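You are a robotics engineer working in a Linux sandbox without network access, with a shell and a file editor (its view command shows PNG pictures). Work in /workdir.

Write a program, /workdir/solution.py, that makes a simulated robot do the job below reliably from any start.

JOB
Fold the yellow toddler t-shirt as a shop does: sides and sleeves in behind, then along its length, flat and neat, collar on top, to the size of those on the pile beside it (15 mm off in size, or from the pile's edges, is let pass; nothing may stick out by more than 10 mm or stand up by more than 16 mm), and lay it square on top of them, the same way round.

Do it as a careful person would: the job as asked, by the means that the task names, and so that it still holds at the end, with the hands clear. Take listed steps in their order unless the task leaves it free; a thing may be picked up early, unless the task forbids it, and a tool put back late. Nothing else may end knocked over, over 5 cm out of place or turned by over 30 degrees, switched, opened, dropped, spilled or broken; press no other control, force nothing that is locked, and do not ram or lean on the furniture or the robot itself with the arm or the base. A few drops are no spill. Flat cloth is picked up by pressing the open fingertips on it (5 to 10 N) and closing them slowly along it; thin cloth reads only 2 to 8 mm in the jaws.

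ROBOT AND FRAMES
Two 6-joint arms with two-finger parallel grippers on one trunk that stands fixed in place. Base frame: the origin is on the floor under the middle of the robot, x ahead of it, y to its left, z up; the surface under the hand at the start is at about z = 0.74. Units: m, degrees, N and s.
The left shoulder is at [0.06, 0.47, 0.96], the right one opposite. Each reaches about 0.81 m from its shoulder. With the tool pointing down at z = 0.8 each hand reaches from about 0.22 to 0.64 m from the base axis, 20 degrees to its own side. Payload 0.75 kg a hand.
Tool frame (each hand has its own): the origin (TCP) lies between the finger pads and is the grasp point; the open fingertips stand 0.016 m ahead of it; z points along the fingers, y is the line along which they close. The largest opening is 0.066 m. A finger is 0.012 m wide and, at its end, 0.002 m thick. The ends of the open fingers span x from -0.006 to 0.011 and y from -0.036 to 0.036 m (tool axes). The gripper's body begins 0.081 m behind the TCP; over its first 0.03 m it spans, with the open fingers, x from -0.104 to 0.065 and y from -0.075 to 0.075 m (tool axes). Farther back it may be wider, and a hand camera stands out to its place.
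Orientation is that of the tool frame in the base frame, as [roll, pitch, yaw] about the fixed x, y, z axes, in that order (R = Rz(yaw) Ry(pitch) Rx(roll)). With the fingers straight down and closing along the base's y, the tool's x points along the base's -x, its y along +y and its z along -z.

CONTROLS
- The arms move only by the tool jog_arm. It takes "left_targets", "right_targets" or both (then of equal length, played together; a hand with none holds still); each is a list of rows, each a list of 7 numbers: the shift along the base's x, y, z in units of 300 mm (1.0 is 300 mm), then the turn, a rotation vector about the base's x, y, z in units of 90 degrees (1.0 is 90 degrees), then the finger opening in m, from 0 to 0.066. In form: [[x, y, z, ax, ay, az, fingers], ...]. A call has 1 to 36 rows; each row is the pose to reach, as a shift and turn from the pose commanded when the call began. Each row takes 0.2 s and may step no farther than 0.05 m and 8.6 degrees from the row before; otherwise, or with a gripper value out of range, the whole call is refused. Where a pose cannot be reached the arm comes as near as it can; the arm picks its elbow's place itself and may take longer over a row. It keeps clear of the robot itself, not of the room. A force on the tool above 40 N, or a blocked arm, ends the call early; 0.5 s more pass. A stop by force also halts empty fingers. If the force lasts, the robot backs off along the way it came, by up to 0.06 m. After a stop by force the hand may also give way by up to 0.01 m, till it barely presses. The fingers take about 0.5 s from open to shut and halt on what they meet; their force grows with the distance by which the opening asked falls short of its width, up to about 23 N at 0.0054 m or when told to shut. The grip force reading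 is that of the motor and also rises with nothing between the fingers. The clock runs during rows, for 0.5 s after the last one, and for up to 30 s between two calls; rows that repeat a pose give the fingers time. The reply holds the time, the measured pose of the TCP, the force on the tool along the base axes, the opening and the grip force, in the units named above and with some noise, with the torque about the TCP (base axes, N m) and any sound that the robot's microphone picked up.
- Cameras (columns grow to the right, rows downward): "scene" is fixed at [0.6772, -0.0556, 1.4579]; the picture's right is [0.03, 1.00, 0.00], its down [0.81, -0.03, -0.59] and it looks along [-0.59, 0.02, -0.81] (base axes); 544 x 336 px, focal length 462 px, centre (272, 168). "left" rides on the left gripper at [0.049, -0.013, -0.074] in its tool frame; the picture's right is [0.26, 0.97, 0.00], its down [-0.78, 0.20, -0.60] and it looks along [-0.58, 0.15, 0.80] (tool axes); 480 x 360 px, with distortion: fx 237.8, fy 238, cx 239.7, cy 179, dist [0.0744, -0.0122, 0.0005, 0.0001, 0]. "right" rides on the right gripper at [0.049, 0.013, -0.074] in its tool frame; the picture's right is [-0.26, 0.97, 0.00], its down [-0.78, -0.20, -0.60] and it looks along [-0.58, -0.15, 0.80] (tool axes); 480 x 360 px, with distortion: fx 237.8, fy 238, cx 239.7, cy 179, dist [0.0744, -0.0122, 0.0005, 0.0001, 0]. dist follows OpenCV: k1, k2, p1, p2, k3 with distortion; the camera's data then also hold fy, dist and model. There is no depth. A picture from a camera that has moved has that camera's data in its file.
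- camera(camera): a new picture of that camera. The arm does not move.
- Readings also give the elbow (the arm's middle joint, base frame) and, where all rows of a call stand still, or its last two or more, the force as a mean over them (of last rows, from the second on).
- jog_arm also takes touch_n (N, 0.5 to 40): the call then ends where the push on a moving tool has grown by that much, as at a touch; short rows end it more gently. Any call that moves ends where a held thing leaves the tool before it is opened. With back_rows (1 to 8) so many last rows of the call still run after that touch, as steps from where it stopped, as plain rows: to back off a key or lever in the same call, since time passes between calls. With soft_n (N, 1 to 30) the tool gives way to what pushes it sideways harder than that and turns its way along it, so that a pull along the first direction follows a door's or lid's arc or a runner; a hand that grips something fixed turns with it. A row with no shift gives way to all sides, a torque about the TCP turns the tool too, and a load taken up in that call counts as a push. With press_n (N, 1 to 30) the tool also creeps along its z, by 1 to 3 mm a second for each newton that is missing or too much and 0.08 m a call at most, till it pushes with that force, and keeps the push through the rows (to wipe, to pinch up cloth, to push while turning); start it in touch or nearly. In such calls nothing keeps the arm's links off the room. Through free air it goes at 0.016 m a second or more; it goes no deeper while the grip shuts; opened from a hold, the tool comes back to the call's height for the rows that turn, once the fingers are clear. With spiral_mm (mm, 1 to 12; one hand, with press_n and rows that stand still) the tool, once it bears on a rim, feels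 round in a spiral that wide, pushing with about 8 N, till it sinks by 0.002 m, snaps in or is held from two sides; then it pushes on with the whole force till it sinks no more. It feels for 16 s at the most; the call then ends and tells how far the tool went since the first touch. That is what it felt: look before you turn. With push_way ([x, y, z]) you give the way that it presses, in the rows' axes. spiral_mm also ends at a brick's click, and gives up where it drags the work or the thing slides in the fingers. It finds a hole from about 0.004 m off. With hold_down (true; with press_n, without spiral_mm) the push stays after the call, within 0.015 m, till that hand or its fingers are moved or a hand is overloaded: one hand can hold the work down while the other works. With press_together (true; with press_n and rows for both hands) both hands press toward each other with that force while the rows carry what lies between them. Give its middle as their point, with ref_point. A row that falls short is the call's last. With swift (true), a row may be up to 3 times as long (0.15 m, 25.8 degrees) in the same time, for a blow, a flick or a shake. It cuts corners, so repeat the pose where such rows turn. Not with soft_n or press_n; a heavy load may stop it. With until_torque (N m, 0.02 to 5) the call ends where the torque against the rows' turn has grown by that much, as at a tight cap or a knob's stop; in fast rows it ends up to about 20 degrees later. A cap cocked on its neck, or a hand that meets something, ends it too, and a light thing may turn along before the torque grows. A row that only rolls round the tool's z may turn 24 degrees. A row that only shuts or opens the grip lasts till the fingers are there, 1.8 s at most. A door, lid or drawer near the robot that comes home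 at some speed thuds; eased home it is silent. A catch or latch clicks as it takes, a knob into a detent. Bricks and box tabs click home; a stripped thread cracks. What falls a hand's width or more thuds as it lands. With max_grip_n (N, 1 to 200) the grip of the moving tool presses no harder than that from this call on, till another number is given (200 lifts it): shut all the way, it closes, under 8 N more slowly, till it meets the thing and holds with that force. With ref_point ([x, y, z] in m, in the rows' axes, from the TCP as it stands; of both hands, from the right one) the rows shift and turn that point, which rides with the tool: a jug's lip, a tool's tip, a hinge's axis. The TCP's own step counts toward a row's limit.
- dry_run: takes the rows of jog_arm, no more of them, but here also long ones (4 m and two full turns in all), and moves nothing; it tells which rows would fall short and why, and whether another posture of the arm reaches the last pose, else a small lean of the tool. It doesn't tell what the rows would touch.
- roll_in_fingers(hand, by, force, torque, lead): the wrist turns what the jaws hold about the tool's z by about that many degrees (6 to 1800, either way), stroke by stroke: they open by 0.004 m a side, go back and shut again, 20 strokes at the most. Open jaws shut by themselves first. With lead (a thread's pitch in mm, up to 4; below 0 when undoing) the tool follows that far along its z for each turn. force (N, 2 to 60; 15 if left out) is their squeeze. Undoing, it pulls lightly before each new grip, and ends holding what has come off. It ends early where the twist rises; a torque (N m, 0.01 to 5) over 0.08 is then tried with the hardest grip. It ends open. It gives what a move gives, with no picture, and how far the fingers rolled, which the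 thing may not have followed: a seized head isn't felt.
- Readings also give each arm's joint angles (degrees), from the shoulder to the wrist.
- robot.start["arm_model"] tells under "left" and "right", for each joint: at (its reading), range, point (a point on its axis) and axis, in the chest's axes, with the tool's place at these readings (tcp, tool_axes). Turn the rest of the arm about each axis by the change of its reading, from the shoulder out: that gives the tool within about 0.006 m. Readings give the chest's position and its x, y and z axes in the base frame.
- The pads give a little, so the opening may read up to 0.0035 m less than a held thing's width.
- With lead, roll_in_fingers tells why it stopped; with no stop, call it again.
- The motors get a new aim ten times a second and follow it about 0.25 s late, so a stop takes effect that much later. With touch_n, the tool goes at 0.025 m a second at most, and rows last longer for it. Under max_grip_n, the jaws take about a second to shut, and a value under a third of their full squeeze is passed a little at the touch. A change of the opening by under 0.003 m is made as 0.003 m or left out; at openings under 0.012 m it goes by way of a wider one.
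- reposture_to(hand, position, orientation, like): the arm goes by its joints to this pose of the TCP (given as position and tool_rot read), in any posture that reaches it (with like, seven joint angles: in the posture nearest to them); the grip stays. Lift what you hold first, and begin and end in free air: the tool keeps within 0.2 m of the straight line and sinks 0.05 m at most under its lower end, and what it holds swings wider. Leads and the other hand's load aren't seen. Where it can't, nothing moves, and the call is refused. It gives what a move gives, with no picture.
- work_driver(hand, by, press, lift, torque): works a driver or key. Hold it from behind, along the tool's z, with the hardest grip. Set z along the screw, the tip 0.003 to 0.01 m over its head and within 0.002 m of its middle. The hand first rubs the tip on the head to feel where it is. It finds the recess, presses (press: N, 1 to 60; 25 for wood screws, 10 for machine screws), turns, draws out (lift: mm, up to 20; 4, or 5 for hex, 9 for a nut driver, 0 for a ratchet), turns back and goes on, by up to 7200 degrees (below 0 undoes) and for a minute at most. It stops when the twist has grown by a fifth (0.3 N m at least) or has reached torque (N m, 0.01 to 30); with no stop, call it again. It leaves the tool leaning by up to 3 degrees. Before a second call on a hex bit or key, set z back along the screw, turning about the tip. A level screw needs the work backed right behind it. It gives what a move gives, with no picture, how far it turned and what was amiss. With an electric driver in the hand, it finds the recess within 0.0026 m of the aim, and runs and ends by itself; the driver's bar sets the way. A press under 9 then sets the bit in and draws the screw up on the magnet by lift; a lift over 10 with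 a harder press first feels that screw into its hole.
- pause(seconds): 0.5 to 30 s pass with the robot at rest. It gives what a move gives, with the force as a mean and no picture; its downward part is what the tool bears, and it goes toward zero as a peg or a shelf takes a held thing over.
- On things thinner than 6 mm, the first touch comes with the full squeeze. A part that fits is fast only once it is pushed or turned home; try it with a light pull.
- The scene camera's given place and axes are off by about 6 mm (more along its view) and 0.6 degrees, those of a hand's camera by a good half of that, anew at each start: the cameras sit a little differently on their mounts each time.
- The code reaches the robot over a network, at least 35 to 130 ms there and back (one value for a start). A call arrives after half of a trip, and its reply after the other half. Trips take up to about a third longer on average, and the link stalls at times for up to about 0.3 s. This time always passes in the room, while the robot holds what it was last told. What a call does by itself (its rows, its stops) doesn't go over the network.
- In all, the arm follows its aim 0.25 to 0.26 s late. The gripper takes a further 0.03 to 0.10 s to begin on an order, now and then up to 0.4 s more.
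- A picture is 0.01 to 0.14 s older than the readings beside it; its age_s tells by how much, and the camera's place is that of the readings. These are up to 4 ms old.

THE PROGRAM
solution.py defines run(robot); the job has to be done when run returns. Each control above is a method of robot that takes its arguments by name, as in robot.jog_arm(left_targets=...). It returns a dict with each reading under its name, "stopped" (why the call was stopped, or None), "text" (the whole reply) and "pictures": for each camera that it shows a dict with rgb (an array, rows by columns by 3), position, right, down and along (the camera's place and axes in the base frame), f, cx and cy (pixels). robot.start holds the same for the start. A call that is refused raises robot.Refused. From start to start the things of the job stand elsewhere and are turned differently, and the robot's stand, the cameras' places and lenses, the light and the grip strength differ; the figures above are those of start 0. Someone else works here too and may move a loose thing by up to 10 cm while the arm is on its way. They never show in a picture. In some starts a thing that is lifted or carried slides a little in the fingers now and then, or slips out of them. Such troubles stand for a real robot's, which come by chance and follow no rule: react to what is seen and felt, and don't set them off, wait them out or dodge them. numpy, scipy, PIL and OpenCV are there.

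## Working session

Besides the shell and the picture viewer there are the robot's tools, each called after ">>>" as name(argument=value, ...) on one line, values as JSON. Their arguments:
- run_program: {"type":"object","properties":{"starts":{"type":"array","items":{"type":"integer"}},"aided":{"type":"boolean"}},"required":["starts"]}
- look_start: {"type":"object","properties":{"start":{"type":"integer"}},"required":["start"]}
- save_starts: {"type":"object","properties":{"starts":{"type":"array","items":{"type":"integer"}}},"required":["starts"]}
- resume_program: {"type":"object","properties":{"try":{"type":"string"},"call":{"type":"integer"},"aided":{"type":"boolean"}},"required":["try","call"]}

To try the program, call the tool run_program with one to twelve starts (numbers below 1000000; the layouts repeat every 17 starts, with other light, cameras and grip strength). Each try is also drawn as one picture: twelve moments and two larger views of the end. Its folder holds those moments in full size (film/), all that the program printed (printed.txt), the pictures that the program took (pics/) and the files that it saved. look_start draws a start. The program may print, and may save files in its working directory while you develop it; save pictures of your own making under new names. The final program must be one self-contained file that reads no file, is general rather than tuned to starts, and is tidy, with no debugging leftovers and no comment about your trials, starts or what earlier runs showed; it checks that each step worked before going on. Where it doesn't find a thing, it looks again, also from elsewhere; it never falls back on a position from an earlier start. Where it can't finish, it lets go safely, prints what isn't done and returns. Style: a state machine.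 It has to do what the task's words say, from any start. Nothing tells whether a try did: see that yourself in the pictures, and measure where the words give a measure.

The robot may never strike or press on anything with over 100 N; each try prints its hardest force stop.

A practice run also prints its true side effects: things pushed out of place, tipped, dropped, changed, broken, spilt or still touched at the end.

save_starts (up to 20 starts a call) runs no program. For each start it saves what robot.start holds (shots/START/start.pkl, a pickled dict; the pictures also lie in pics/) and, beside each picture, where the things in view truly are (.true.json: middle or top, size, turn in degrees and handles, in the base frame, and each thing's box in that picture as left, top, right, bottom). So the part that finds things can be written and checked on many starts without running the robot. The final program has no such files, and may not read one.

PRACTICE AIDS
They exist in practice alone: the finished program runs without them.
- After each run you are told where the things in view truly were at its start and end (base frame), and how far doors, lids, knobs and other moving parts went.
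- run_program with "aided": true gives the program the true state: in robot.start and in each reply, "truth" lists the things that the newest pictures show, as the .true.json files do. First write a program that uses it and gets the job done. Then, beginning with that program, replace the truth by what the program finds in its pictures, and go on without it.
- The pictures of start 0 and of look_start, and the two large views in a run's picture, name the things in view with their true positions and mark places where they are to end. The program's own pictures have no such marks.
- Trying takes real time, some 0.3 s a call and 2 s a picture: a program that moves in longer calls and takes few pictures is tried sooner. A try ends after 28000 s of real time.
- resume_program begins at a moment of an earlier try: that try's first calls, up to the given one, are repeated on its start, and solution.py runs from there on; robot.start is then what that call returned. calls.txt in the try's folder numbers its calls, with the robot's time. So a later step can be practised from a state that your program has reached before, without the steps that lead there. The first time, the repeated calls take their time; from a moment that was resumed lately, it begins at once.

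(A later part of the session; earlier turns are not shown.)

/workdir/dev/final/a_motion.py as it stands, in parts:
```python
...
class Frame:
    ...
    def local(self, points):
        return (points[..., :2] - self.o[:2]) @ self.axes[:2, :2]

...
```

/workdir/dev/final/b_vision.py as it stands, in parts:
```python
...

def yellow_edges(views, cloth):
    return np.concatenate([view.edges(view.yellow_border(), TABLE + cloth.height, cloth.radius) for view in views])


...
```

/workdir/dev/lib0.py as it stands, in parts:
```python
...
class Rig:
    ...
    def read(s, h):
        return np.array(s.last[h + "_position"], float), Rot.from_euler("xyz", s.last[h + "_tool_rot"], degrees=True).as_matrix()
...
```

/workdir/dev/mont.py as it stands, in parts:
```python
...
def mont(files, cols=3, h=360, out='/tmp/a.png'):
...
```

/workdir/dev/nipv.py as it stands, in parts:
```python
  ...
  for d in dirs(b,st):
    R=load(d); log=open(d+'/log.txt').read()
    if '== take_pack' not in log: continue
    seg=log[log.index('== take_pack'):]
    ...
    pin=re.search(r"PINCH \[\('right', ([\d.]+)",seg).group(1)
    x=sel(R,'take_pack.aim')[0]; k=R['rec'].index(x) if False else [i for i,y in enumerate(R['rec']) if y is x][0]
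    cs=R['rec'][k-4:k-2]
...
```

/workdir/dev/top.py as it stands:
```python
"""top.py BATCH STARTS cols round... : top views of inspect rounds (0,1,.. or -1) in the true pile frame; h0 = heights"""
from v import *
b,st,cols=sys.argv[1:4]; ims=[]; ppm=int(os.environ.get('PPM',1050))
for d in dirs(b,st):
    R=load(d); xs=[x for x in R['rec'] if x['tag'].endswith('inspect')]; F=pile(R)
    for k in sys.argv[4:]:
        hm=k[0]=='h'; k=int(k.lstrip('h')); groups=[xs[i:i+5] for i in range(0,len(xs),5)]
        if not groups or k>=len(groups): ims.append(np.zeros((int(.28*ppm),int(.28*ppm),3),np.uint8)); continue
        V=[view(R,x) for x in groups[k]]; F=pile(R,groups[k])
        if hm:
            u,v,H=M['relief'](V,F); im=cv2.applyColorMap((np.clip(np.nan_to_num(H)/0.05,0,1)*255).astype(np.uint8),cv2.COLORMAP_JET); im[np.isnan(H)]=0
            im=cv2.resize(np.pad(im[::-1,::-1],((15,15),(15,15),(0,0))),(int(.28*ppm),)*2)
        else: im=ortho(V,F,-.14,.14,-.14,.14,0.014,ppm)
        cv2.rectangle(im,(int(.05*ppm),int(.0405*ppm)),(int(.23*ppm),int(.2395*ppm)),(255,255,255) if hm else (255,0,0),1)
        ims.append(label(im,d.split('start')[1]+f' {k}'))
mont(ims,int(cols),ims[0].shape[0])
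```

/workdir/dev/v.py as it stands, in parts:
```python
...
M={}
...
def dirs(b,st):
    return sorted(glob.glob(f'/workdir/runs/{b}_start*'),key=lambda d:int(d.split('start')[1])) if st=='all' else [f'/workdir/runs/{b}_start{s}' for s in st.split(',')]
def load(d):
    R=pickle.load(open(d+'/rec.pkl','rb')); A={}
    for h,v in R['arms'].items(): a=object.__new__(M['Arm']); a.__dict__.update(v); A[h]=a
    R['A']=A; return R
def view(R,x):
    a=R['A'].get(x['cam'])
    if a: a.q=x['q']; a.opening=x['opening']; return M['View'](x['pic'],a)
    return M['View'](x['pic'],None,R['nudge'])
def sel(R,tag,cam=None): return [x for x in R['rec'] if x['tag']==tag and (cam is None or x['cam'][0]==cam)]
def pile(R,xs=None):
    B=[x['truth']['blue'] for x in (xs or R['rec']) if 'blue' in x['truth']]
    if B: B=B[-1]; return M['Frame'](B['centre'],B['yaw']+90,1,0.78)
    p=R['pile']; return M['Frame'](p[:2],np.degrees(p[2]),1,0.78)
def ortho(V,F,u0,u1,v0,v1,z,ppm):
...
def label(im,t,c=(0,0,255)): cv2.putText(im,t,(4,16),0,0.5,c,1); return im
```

View /tmp/a.png

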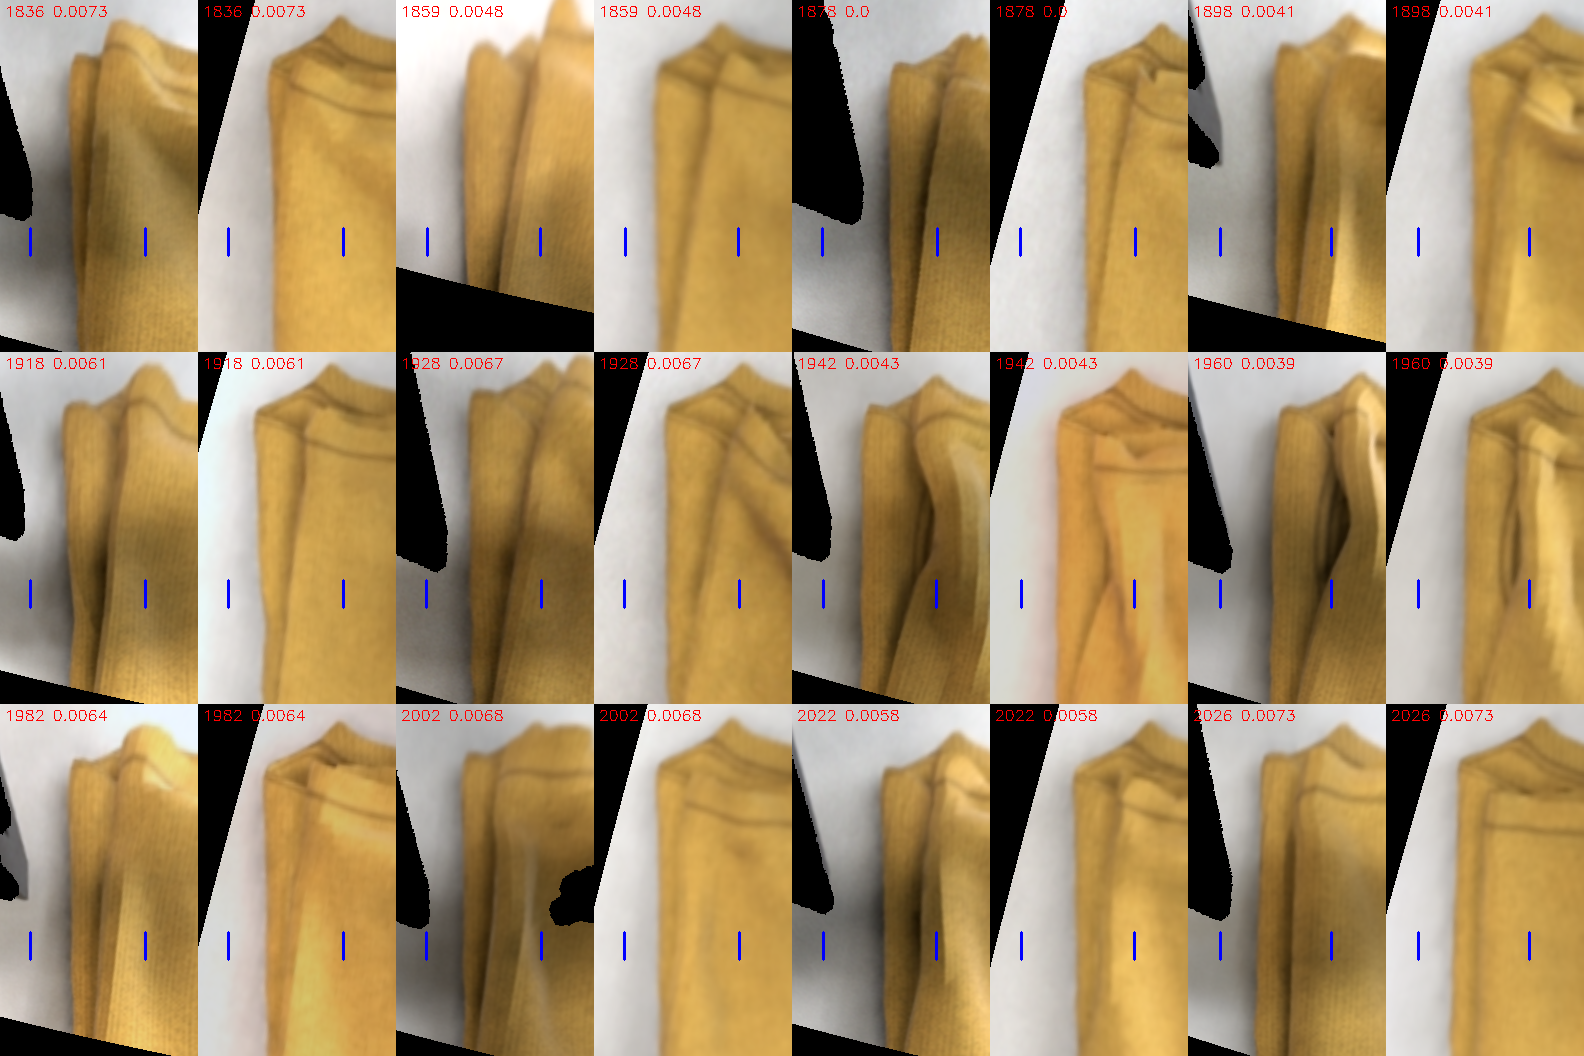

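```bash
cd /workdir/dev; cat > nipe.py <<'E'
from v import *
for spec in sys.argv[1:]:
  b,st=spec.split(':')
  for d in dirs(b,st):
    R=load(d); log=open(d+'/log.txt').read()
    if '== take_pack' not in log: continue
    seg=log[log.index('== take_pack'):]
    ms=re.findall(r'    r tip=(\[.*?\]).*?F=(\[.*?\]) o=([\d.]+) g=([\d.]+) q=(\[.*?\])',seg)[:4]
    x=sel(R,'take_pack.aim')[0]; k=[i for i,y in enumerate(R['rec']) if y is x][0]
    P=pile(R,R['rec'][:k]); tip=np.array(eval(ms[1][0])); o=float(ms[1][2]); F=M['Frame'](tip[:2],P.yaw)
    out=[]
    for V in ([view(R,x)],[view(R,y) for y in R['rec'][k-4:k-2]]):
        e=M['yellow_edges'](V,M['PACK']); u,v=F.local(e).T; m=(e[:,2:]@F.V[:2]>0.8)&(abs(u)<0.06)&(abs(v)<0.05)
        out.append((int(m.sum()), round(1000*(np.median(v[m])+o/2),1) if m.any() else None))
    n=int(d.split('start')[1])
    print(n,'L',n%17,'gather aim/slide',out,'z',[round(1000*(eval(m[0])[2]-.74),1) for m in ms[1:3]],'F',[eval(m[1])[2] for m in ms[1:3]],'o',[m[2] for m in ms[2:4]],'g',ms[2][3],'q1',eval(ms[1][4])[1])
E
python3 nipe.py 017:all 018:all 019:all
```

```text
1428 L 0 gather aim/slide [(6, np.float64(29.6)), (51, np.float64(30.2))] z [7.5, 9.1] F [4.3, 6.1] o ['0.007', '0.0064'] g 9.1 q1 45
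1446 L 1 gather aim/slide [(0, None), (50, np.float64(30.7))] z [6.9, 8.7] F [3.9, 6.4] o ['0.007', '0.0065'] g 8.2 q1 37
1464 L 2 gather aim/slide [(5, np.float64(29.8)), (48, np.float64(30.5))] z [9.1, 11.3] F [7.5, 5.2] o ['0.0067', '0.0064'] g 8.9 q1 47
1482 L 3 gather aim/slide [(0, None), (49, np.float64(15.7))] z [3.9, 4.0] F [2.6, 1.8] o ['0.0036', '0.0033'] g 6.2 q1 45
1502 L 6 gather aim/slide [(2, np.float64(28.1)), (47, np.float64(27.6))] z [12.7, 12.5] F [3.2, 5.4] o ['0.0037', '0.0037'] g 32.9 q1 69
1520 L 7 gather aim/slide [(10, np.float64(30.1)), (49, np.float64(29.4))] z [8.1, 10.8] F [5.6, 6.0] o ['0.0068', '0.0065'] g 10.2 q1 35
1538 L 8 gather aim/slide [(5, np.float64(27.9)), (50, np.float64(27.9))] z [8.8, 7.6] F [2.5, 4.1] o ['0.0056', '0.005'] g 4.4 q1 47
1556 L 9 gather aim/slide [(13, np.float64(30.2)), (51, np.float64(30.1))] z [7.2, 9.4] F [7.7, 4.5] o ['0.0035', '0.0035'] g 28.9 q1 66
1593 L 12 gather aim/slide [(0, None), (49, np.float64(29.7))] z [6.5, 9.7] F [4.3, 5.0] o ['0.0051', '0.0051'] g 33.0 q1 57
1612 L 14 gather aim/slide [(17, np.float64(30.0)), (48, np.float64(30.0))] z [8.6, 10.0] F [4.8, 5.2] o ['0.0046', '0.0044'] g 32.6 q1 65
1630 L 15 gather aim/slide [(0, None), (50, np.float64(30.5))] z [5.8, 7.0] F [4.4, 4.9] o ['0.0072', '0.0067'] g 5.1 q1 48
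1632 L 0 gather aim/slide [(6, np.float64(29.7)), (49, np.float64(28.5))] z [8.5, 9.1] F [4.8, 5.2] o ['0.0061', '0.0045'] g 7.9 q1 45
1655 L 6 gather aim/slide [(53, np.float64(26.9)), (49, np.float64(26.8))] z [12.2, 13.0] F [5.3, 2.9] o ['0.0054', '0.0048'] g 5.3 q1 70
1674 L 8 gather aim/slide [(25, np.float64(32.6)), (51, np.float64(32.5))] z [9.5, 8.0] F [1.4, 5.4] o ['0.0071', '0.0066'] g 8.3 q1 47
1694 L 11 gather aim/slide [(0, None), (52, np.float64(34.7))] z [7.1, 10.3] F [8.1, 2.8] o ['0.0068', '0.0065'] g 10.0 q1 66
1714 L 14 gather aim/slide [(19, np.float64(30.8)), (46, np.float64(29.8))] z [7.8, 11.7] F [8.0, 3.4] o ['0.005', '0.0047'] g 29.3 q1 65
1720 L 3 gather aim/slide [(31, np.float64(31.1)), (51, np.float64(31.0))] z [6.8, 7.7] F [4.1, 5.1] o ['0.006', '0.0054'] g 17.9 q1 46
1735 L 1 gather aim/slide [(8, np.float64(37.0)), (50, np.float64(37.7))] z [6.4, 9.1] F [4.3, 5.7] o ['0.0065', '0.0062'] g 14.7 q1 38
1758 L 7 gather aim/slide [(0, None), (50, np.float64(35.7))] z [60.4, 7.8] F [0.4, 7.9] o ['0.0521', '0.007'] g 1.0 q1 30
1777 L 9 gather aim/slide [(15, np.float64(32.3)), (50, np.float64(32.8))] z [7.3, 10.2] F [8.5, 1.0] o ['0.0068', '0.0065'] g 6.6 q1 65
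1800 L 15 gather aim/slide [(6, np.float64(30.2)), (51, np.float64(30.9))] z [5.9, 7.8] F [4.0, 5.5] o ['0.0068', '0.0065'] g 11.6 q1 50
1804 L 2 gather aim/slide [(3, np.float64(38.0)), (49, np.float64(38.2))] z [8.0, 10.9] F [7.5, 5.6] o ['0.0073', '0.0066'] g 9.1 q1 45
1831 L 12 gather aim/slide [(0, None), (49, np.float64(35.9))] z [5.2, 7.9] F [4.8, 4.9] o ['0.0073', '0.0069'] g 7.9 q1 59
1836 L 0 gather aim/slide [(10, np.float64(35.3)), (51, np.float64(30.5))] z [6.8, 7.5] F [3.1, 6.0] o ['0.0073', '0.0068'] g 7.7 q1 45
1859 L 6 gather aim/slide [(11, np.float64(35.2)), (48, np.float64(35.7))] z [14.5, 15.9] F [7.9, 3.5] o ['0.0048', '0.0048'] g 32.9 q1 68
1878 L 8 gather aim/slide [(3, np.float64(23.4)), (50, np.float64(21.9))] z [5.9, 7.0] F [2.1, 6.1] o ['0.0', '0.0508'] g 24.0 q1 49
1898 L 11 gather aim/slide [(0, None), (49, np.float64(24.8))] z [8.8, 11.6] F [9.6, 4.0] o ['0.0041', '0.0037'] g 5.8 q1 66
1918 L 14 gather aim/slide [(25, np.float64(36.9)), (50, np.float64(36.6))] z [8.5, 10.4] F [4.2, 5.9] o ['0.0061', '0.0059'] g 15.4 q1 65
1928 L 7 gather aim/slide [(15, np.float64(33.2)), (49, np.float64(32.0))] z [9.4, 12.4] F [8.0, 5.8] o ['0.0067', '0.0067'] g 7.6 q1 36
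1942 L 4 gather aim/slide [(13, np.float64(34.6)), (38, np.float64(33.9))] z [7.6, 7.0] F [2.9, 5.5] o ['0.0043', '0.0043'] g 32.7 q1 37
1960 L 5 gather aim/slide [(2, np.float64(26.5)), (49, np.float64(28.6))] z [6.5, 7.0] F [2.8, 5.9] o ['0.0039', '0.0506'] g 22.3 q1 49
1982 L 10 gather aim/slide [(9, np.float64(35.2)), (50, np.float64(33.9))] z [7.2, 9.3] F [5.9, 6.2] o ['0.0064', '0.0062'] g 11.2 q1 66
2002 L 13 gather aim/slide [(8, np.float64(36.6)), (52, np.float64(35.7))] z [7.9, 9.7] F [4.7, 5.0] o ['0.0068', '0.0065'] g 14.0 q1 43
2022 L 16 gather aim/slide [(4, np.float64(26.0)), (50, np.float64(25.9))] z [6.7, 9.1] F [4.8, 4.7] o ['0.0058', '0.0052'] g 6.4 q1 51
2026 L 3 gather aim/slide [(22, np.float64(33.1)), (51, np.float64(33.7))] z [6.5, 8.4] F [4.9, 5.9] o ['0.0073', '0.007'] g 7.9 q1 46
```

```bash
cd /workdir/dev; cat > thin.py <<'E'
from v import *
ims=[]
for b,s in (('017',1482),('017',1502),('017',1556),('017',1538),('017',1612),('019',1942),('019',1859),('019',2022),('019',1878),('019',2026)):
    d=f'/workdir/runs/{b}_start{s}'; R=load(d)
    xs=[x for x in R['rec'] if x['tag'].endswith('inspect')][:5]; V=[view(R,x) for x in xs]; F=pile(R,xs); ppm=1200
    im=ortho(V,F,-.14,.14,-.14,.14,0.014,ppm); cv2.rectangle(im,(int(.05*ppm),int(.0405*ppm)),(int(.23*ppm),int(.2395*ppm)),(255,0,0),1)
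    ims.append(label(im,str(s)))
    x=sel(R,'turn_over','r')
    ims.append(cv2.resize(x[0]['pic']['rgb'][::-1,::-1,::-1][:,60:420].copy(),ims[-1].shape[:2]) if x else ims[-1]*0)
mont(ims,4,ims[0].shape[0])
E
python3 thin.py
```

```text
(no output)
```

View /tmp/a.png

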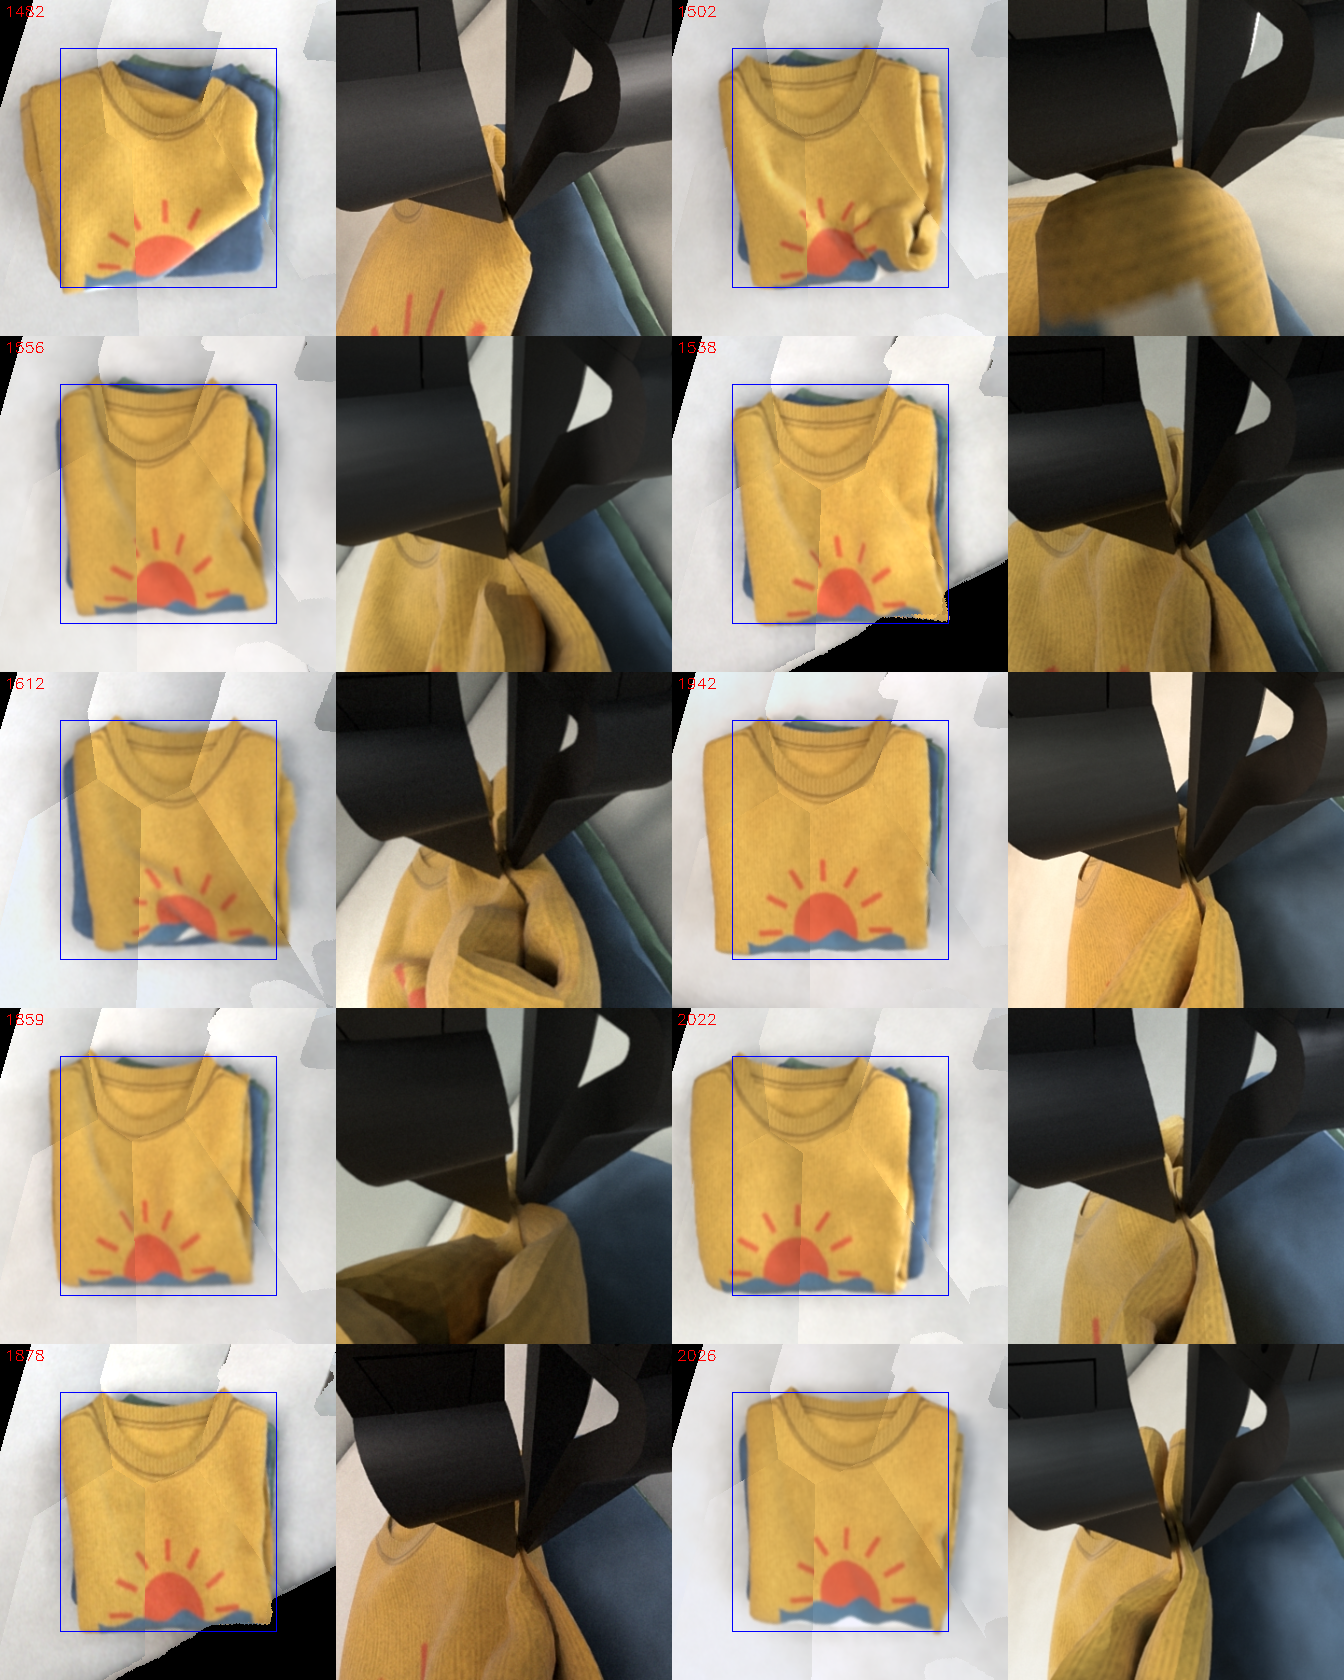

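```bash
cd /workdir/runs; python3 - <<'E'
import glob,re
for d in sorted(glob.glob('019_*')):
    t=open(d+'/log.txt').read()
    print(d[9:], 'L',int(d[9:])%17, re.findall(r'PILE near size.*?err (\[.*?\] \S+)',t), re.findall(r'held lean (\S+) end \S+ edge (\d+) moved (\S+)',t))
    for m in re.finditer(r'RESULT seen neck (\[.*?\]) (\S+) sides (\[\[.*?\]\]) fold (\[.*?\]) shift (\[.*?\]) turn (\S+) bump (\d+).*\n.*?top (\S+) c (\[.*?\]) box (\[\[.*?\]\]) neck (\[.*?\]).*?pile (\[.*?\]) (\S+) mine (\[.*?\])',t):
        g=m.groups(); box=eval(g[9])
        print('   neck',g[0],g[1],'true',g[10],'| sides',g[2],'fold',g[3],'| box u',min(b[0] for b in box),'v',max(b[1] for b in box),min(b[1] for b in box),'| sh',g[4],g[5],'bump',g[6],'top',g[7],'mine',g[13])
E
```

```text
1836 L 0 ['[-3, 0] 0.3', '[-1, -2] -0.1'] [('45.0', '89', '0')]
   neck [93, 11] 0.033 true [90, 10, 6] | sides [[87, 91], [87, 89]] fold [94, 92] | box u -90 v 90 -85 | sh [7, 1] 0.5 bump 23 top 50 mine [-1, -2]
   neck [75, 7] 0.026 true [68, 3, 8] | sides [[89, 88], [85, 90]] fold [106, 107] | box u -115 v 85 -89 | sh [-9, 0] -0.8 bump 8 top 34 mine [-6, -2]
   neck [85, 7] 0.031 true [77, 5, 8] | sides [[87, 90], [86, 90]] fold [102, 87] | box u -104 v 88 -89 | sh [2, 0] 2.9 bump 8 top 35 mine [-6, -2]
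1859 L 6 ['[1, 3] 0.4', '[1, 5] -0.1'] [('45.0', '49', '-3')]
   neck [91, 16] 0.029 true [88, 10, 8] | sides [[90, 91], [76, 76]] fold [89, 90] | box u -88 v 93 -74 | sh [7, 7] 0.0 bump 20 top 41 mine [1, 5]
   neck [85, 2] 0.030 true [82, 1, 10] | sides [[85, 89], [80, 83]] fold [93, 91] | box u -95 v 89 -79 | sh [3, 3] 0.6 bump 13 top 30 mine [1, 5]
   neck [85, 0] 0.033 true [82, -1, 10] | sides [[85, 89], [81, 84]] fold [93, 91] | box u -96 v 89 -80 | sh [3, 2] 0.5 bump 11 top 30 mine [1, 5]
1878 L 8 ['[-3, 1] 0.1', '[-1, 0] -0.3', '[-1, 0] -0.2', '[-1, 0] -0.7', '[0, 0] -0.3'] [('31.499999999999996', '62', '-4')]
   neck [91, 11] 0.029 true [89, 3, 11] | sides [[81, 92], [83, 81]] fold [99, 83] | box u -95 v 88 -86 | sh [7, 2] 5.3 bump 13 top 36 mine [-1, -4]
   neck [85, 4] 0.018 true [82, -6, 5] | sides [[80, 84], [84, 85]] fold [99, 85] | box u -99 v 78 -89 | sh [3, -1] 3.6 bump 8 top 31 mine [-1, -4]
   neck [84, 2] 0.019 true [82, -7, 6] | sides [[80, 84], [84, 85]] fold [99, 88] | box u -99 v 78 -88 | sh [2, -1] 2.8 bump 8 top 30 mine [-1, -4]
1898 L 11 ['[0, -3] 0.1', '[0, -4] -0.2'] [('45.0', '80', '0')]
   neck [123, 9] 0.027 true [96, 189, -29] | sides [[93, 135], [80, 84]] fold [64, 99] | box u -90 v 195 -58 | sh [27, 16] -1.5 bump 16 top 35 mine [-1, 17]
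   neck [120, -58] 0.027 true [96, 187, -30] | sides [[94, 138], [83, 86]] fold [65, 99] | box u -91 v 194 -61 | sh [25, 16] -1.1 bump 10 top 32 mine [-1, 17]
   neck [50, -60] 0.028 true [84, 154, -34] | sides [[94, 135], [99, 99]] fold [66, 64] | box u -103 v 171 -77 | sh [-1, 8] 6.1 bump 8 top 31 mine [-1, 18]
   neck [98, -30] 0.027 true [86, 144, -35] | sides [[96, 130], [100, 100]] fold [65, 66] | box u -102 v 170 -78 | sh [23, 6] 4.7 bump 8 top 30 mine [-1, 18]
   neck [84, -33] 0.024 true [74, 134, -27] | sides [[97, 128], [101, 102]] fold [81, 83] | box u -108 v 161 -79 | sh [7, 6] 3.9 bump 11 top 31 mine [0, 18]
   neck [80, -34] 0.024 true [67, 130, -27] | sides [[99, 129], [102, 103]] fold [89, 91] | box u -114 v 162 -80 | sh [2, 6] 3.7 bump 10 top 31 mine [0, 18]
1918 L 14 ['[0, 0] 0.1', '[1, -1] -0.2'] [('45.0', '57', '-2')]
   neck [97, 15] 0.030 true [94, 11, 8] | sides [[92, 99], [74, 80]] fold [86, 91] | box u -94 v 98 -76 | sh [11, 9] -0.8 bump 19 top 42 mine [1, -1]
   neck [91, 6] 0.025 true [88, 5, 6] | sides [[87, 94], [79, 85]] fold [90, 95] | box u -96 v 90 -84 | sh [6, 4] -1.0 bump 10 top 29 mine [1, 0]
   neck [81, -4] 0.018 true [78, -4, 8] | sides [[87, 87], [81, 87]] fold [93, 99] | box u -97 v 82 -79 | sh [-1, 1] -1.9 bump 11 top 31 mine [1, 0]
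1928 L 7 ['[-1, 0] 0.6', '[-1, -1] -0.0'] [('45.0', '81', '1')]
   neck [98, 7] 0.031 true [95, 6, 5] | sides [[87, 94], [82, 85]] fold [87, 87] | box u -89 v 91 -80 | sh [12, 3] 0.7 bump 20 top 43 mine [-1, -1]
   neck [92, 5] 0.030 true [89, 3, 5] | sides [[83, 91], [83, 87]] fold [96, 84] | box u -96 v 96 -82 | sh [7, 1] 3.2 bump 7 top 32 mine [-2, -1]
   neck [84, -2] 0.030 true [81, -3, 8] | sides [[83, 88], [85, 91]] fold [97, 90] | box u -97 v 91 -82 | sh [2, -1] 1.2 bump 10 top 33 mine [-2, -1]
1942 L 4 ['[4, 2] 0.4', '[5, 1] 0.1'] [('45.0', '41', '-4')]
   neck [89, 11] 0.023 true [85, 11, 2] | sides [[102, 110], [77, 81]] fold [93, 96] | box u -95 v 109 -74 | sh [4, 13] 0.2 bump 17 top 38 mine [5, 2]
   neck [84, 1] 0.025 true [81, 1, 2] | sides [[95, 100], [86, 87]] fold [104, 98] | box u -103 v 92 -80 | sh [-2, 5] 1.6 bump 10 top 28 mine [5, 2]
   neck [85, -3] 0.025 true [81, -1, 2] | sides [[94, 97], [87, 88]] fold [104, 99] | box u -102 v 92 -83 | sh [-2, 4] 1.4 bump 11 top 28 mine [5, 2]
   neck [87, -5] 0.024 true [83, -2, 2] | sides [[94, 95], [88, 89]] fold [104, 96] | box u -101 v 91 -85 | sh [0, 3] 1.5 bump 11 top 30 mine [5, 2]
1960 L 5 ['[1, -1] 0.1', '[1, -1] -0.4', '[1, -1] -0.4', '[1, -2] -0.6', '[1, -1] -0.3'] [('45.0', '56', '-2')]
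   neck [101, 16] 0.022 true [94, 15, 2] | sides [[103, 108], [78, 83]] fold [68, 86] | box u -80 v 104 -75 | sh [18, 13] -3.8 bump 26 top 47 mine [1, 2]
   neck [103, 5] 0.024 true [97, 5, 2] | sides [[99, 98], [80, 89]] fold [74, 91] | box u -86 v 101 -85 | sh [17, 7] -5.0 bump 14 top 31 mine [1, 2]
   neck [85, 0] 0.019 true [80, -2, 2] | sides [[95, 90], [89, 96]] fold [88, 105] | box u -98 v 97 -89 | sh [1, 0] -5.2 bump 19 top 35 mine [1, 2]
   neck [124, -2] 0.020 true [76, 2, 2] | sides [[95, 89], [89, 96]] fold [89, 104] | box u -98 v 96 -88 | sh [20, 0] -5.0 bump 19 top 35 mine [1, 2]
   neck [61, 10] 0.019 true [61, 5, 14] | sides [[94, 89], [93, 93]] fold [109, 116] | box u -112 v 91 -87 | sh [-19, -1] -2.1 bump 20 top 36 mine [1, 2]
   neck [81, 12] 0.022 true [77, 10, 4] | sides [[93, 98], [92, 92]] fold [102, 98] | box u -104 v 91 -88 | sh [-3, 1] 1.6 bump 19 top 34 mine [1, 2]
   neck [82, 12] 0.025 true [79, 9, 5] | sides [[92, 97], [93, 93]] fold [102, 97] | box u -103 v 91 -89 | sh [-2, 1] 1.8 bump 14 top 30 mine [1, 2]
   neck [83, 11] 0.024 true [80, 8, 5] | sides [[92, 96], [94, 93]] fold [102, 97] | box u -102 v 99 -90 | sh [-2, 0] 1.8 bump 13 top 29 mine [1, 2]
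   neck [83, 11] 0.024 true [80, 7, 5] | sides [[90, 96], [95, 94]] fold [102, 97] | box u -102 v 98 -91 | sh [-2, -1] 2.0 bump 11 top 29 mine [1, 2]
1982 L 10 ['[0, 0] -0.3', '[2, -2] -0.8'] [('45.0', '69', '-3')]
   neck [106, 11] 0.026 true [103, 7, 10] | sides [[84, 91], [83, 86]] fold [81, 80] | box u -82 v 91 -80 | sh [19, 2] 0.9 bump 16 top 39 mine [2, -2]
   neck [99, 0] 0.021 true [96, -2, 11] | sides [[80, 84], [86, 92]] fold [84, 76] | box u -85 v 81 -84 | sh [16, -3] 1.4 bump 8 top 32 mine [2, -2]
   neck [81, -3] 0.024 true [80, -5, 19] | sides [[82, 84], [89, 95]] fold [93, 89] | box u -92 v 83 -84 | sh [1, -5] 0.4 bump 10 top 34 mine [2, -2]
   neck [82, -1] 0.024 true [80, -4, 18] | sides [[82, 84], [88, 94]] fold [93, 91] | box u -92 v 85 -82 | sh [2, -4] -0.2 bump 11 top 33 mine [2, -2]
2002 L 13 ['[0, 3] 0.7', '[1, 3] 0.4'] [('45.0', '87', '1')]
   neck [80, 16] 0.032 true [77, 11, 7] | sides [[87, 97], [93, 88]] fold [111, 103] | box u -106 v 97 -87 | sh [-7, 1] 3.7 bump 38 top 64 mine [1, 3]
   neck [74, 3] 0.026 true [72, 0, 3] | sides [[79, 89], [94, 92]] fold [112, 97] | box u -116 v 85 -94 | sh [-9, -4] 4.8 bump 10 top 28 mine [1, 3]
   neck [82, -1] 0.028 true [78, -5, 2] | sides [[84, 87], [91, 93]] fold [103, 111] | box u -109 v 81 -95 | sh [-6, -3] -1.5 bump 7 top 31 mine [0, 3]
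   neck [122, -3] 0.027 true [79, -4, 2] | sides [[85, 88], [91, 92]] fold [101, 109] | box u -106 v 81 -95 | sh [15, -3] -1.6 bump 8 top 32 mine [0, 3]
   neck [72, 6] 0.029 true [70, 0, 5] | sides [[86, 89], [90, 92]] fold [108, 111] | box u -115 v 84 -94 | sh [-12, -2] -0.3 bump 8 top 31 mine [0, 3]
   neck [85, 4] 0.030 true [81, -1, 3] | sides [[86, 90], [89, 93]] fold [102, 109] | box u -106 v 84 -97 | sh [-4, -2] -1.6 bump 8 top 32 mine [0, 3]
2022 L 16 ['[0, 7] -0.3', '[-1, 5] -0.6'] [('45.0', '41', '-4')]
   neck [94, 26] 0.033 true [88, 26, 3] | sides [[109, 115], [69, 68]] fold [82, 95] | box u -94 v 111 -60 | sh [9, 22] -1.7 bump 14 top 39 mine [-2, 8]
   neck [88, 22] 0.029 true [83, 22, 3] | sides [[109, 114], [67, 69]] fold [86, 99] | box u -99 v 113 -63 | sh [4, 22] -2.4 bump 7 top 27 mine [-2, 8]
   neck [83, 2] 0.030 true [79, 3, 3] | sides [[93, 99], [86, 89]] fold [103, 105] | box u -106 v 100 -82 | sh [-4, 4] 0.1 bump 8 top 34 mine [-2, 8]
2026 L 3 ['[-2, -3] -0.6', '[-1, -4] -0.8'] [('45.0', '78', '-1')]
   neck [99, -3] 0.034 true [95, -6, 5] | sides [[76, 80], [90, 96]] fold [91, 76] | box u -93 v 80 -90 | sh [14, -8] 2.8 bump 22 top 45 mine [-1, -4]
   neck [96, -4] 0.023 true [92, -10, 2] | sides [[75, 76], [91, 97]] fold [95, 78] | box u -98 v 75 -90 | sh [11, -9] 2.8 bump 10 top 32 mine [-1, -4]
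   neck [79, 1] 0.026 true [78, -6, 5] | sides [[84, 83], [83, 91]] fold [105, 98] | box u -110 v 84 -89 | sh [-5, -2] 0.2 bump 7 top 34 mine [-1, -4]
   neck [85, 0] 0.029 true [81, -5, 4] | sides [[84, 84], [83, 92]] fold [102, 93] | box u -109 v 86 -91 | sh [0, -2] 0.4 bump 7 top 34 mine [-2, -4]
```

```bash
cd /workdir/runs/019_start1878; ls . film; tail -8 log.txt | cut -c1-250; tail -3 calls.txt | cut -c1-400; cd /workdir/dev; PPM=1100 python3 top.py 019 1836,2022,2026,2002,1928,1982 6 -1 h-1
```

```text
.:
calls.txt
film
film.png
log.txt
pics
printed.txt
rec.pkl
solution.py

film:
00_0s.png
01_21s.png
02_41s.png
03_66s.png
04_85s.png
05_108s.png
06_128s.png
07_152s.png
08_181s.png
09_228s.png
10_264s.png
11_299s.png
[221 inspect] t=296.4 
    r tip=[0.3587, -0.3572, 0.9674] err=[-0.4, 2.6, -2.6] rerr=[-0.1, -0.1, -0.0] F=[-1.1, -0.5, -0.3] o=0.066 g=0.0 q=[15, -11, 119, 9, 64, 132]
    RESULT seen neck [84, 2] 0.019 sides [[80, 84], [84, 85]] fold [99, 88] shift [2, -1] turn 2.8 bump 8 []
    TRUE top 30 c [-11, -6, 12] box [[-99, 70, 8], [-93, -88, 17], [75, -85, 27], [79, 78, 11]] neck [82, -7, 6] own [[86, 33, 9], [74, -21, 15], [12, 40, 14], [16, -48, 11]] pile [ 0.298 -0.39 ] -28.0 mine [-1, -4]
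[223 retire] t=298.6 
    l tip=[0.4028, 0.2536, 0.9997] err=[2.8, 3.6, -0.3] rerr=[0.2, -0.1, 0.4] F=[0.6, -0.4, -1.5] o=0.0656 g=0.0 q=[32, 9, 87, 3, 83, 34]
    r tip=[0.3604, -0.3579, 0.9994] err=[1.2, 2.0, -0.6] rerr=[-0.1, -0.3, 0.1] F=[0.2, 0.5, -1.5] o=0.066 g=0.1 q=[15, -13, 114, 8, 70, 133]
UNDONE []
221 296.4 s jog_arm
222 296.5 s camera
223 298.6 s jog_arm
```

View /tmp/a.png

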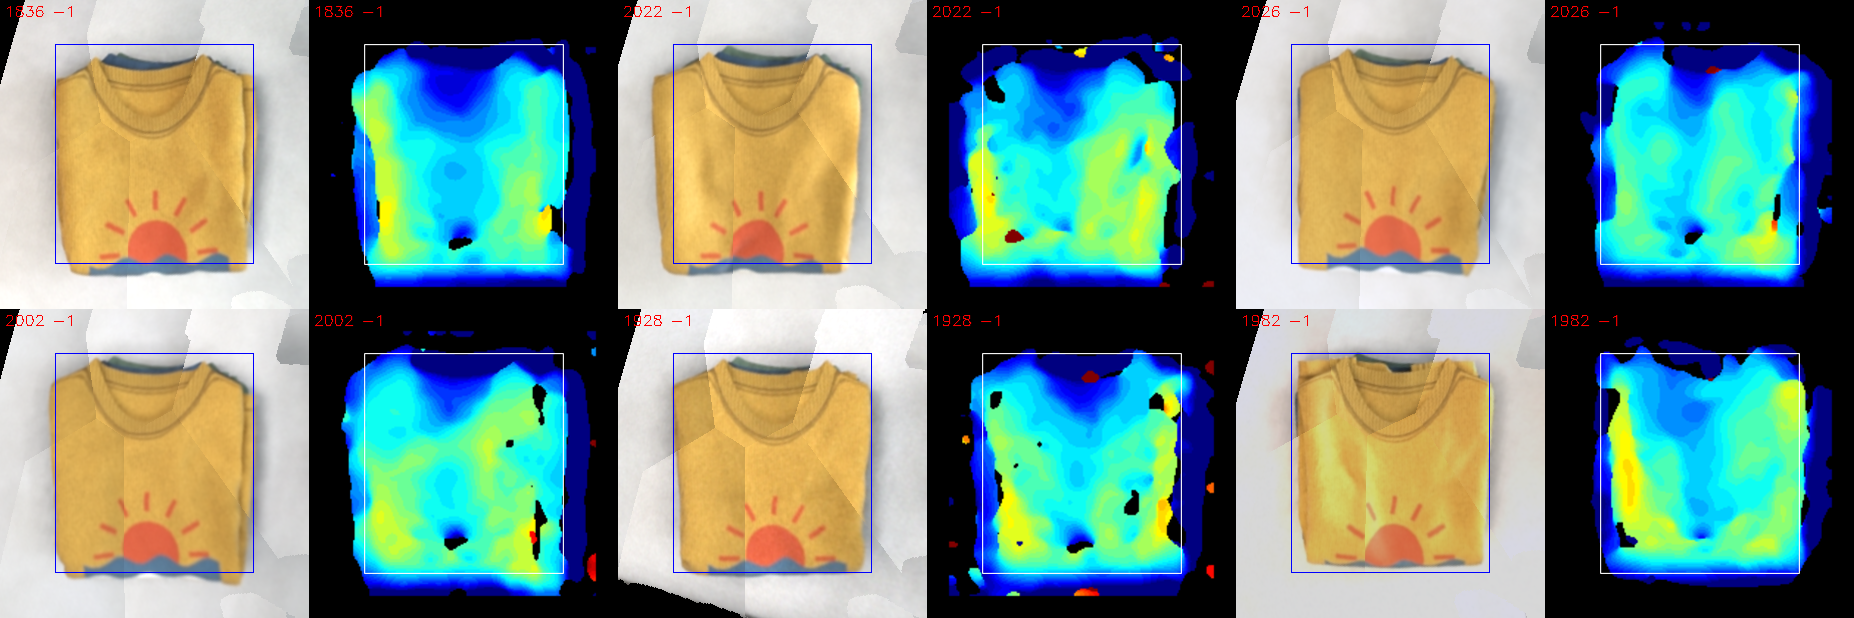

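View /workdir/runs/019_start1878/film.png

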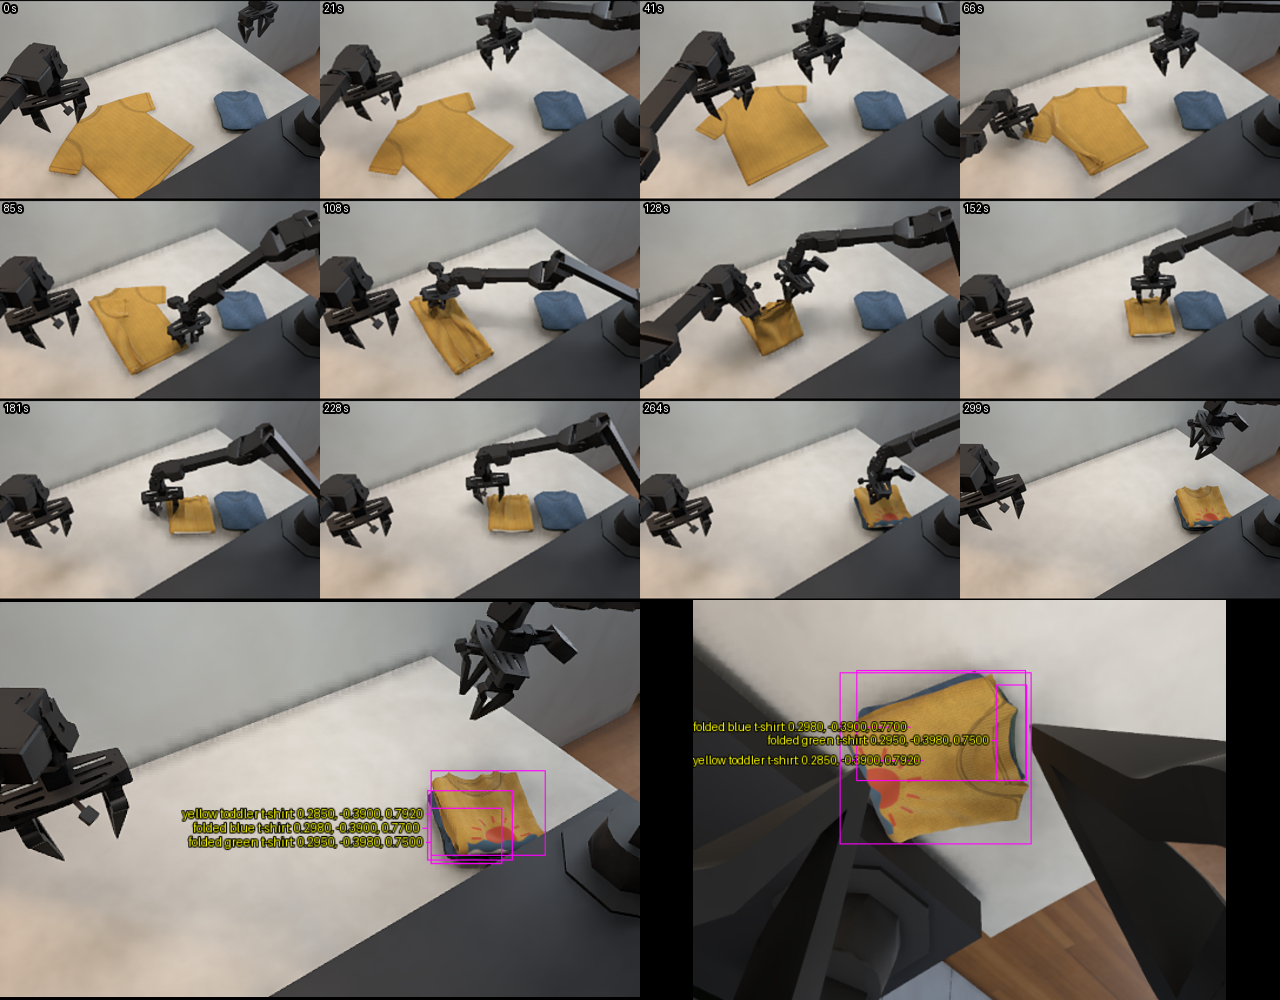

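```bash
cd /workdir/dev; cat /workdir/runs/019_start1878/printed.txt; python3 - <<'E'
from v import *
ims=[]
for d in ['/workdir/runs/019_start1878','/workdir/runs/018_start1674','/workdir/runs/017_start1538']:
    R=load(d); xs=[x for x in R['rec'] if x['tag'].endswith('inspect')][-5:]
    for x in (xs[0],xs[1],xs[3]): ims.append(label(x['pic']['rgb'][::-1,::-1,::-1].copy(),d[-4:]))
mont(ims,3,400)
E
cp /tmp/a.png /tmp/b.png
```

```text
The shirt lies folded on the pile.
```

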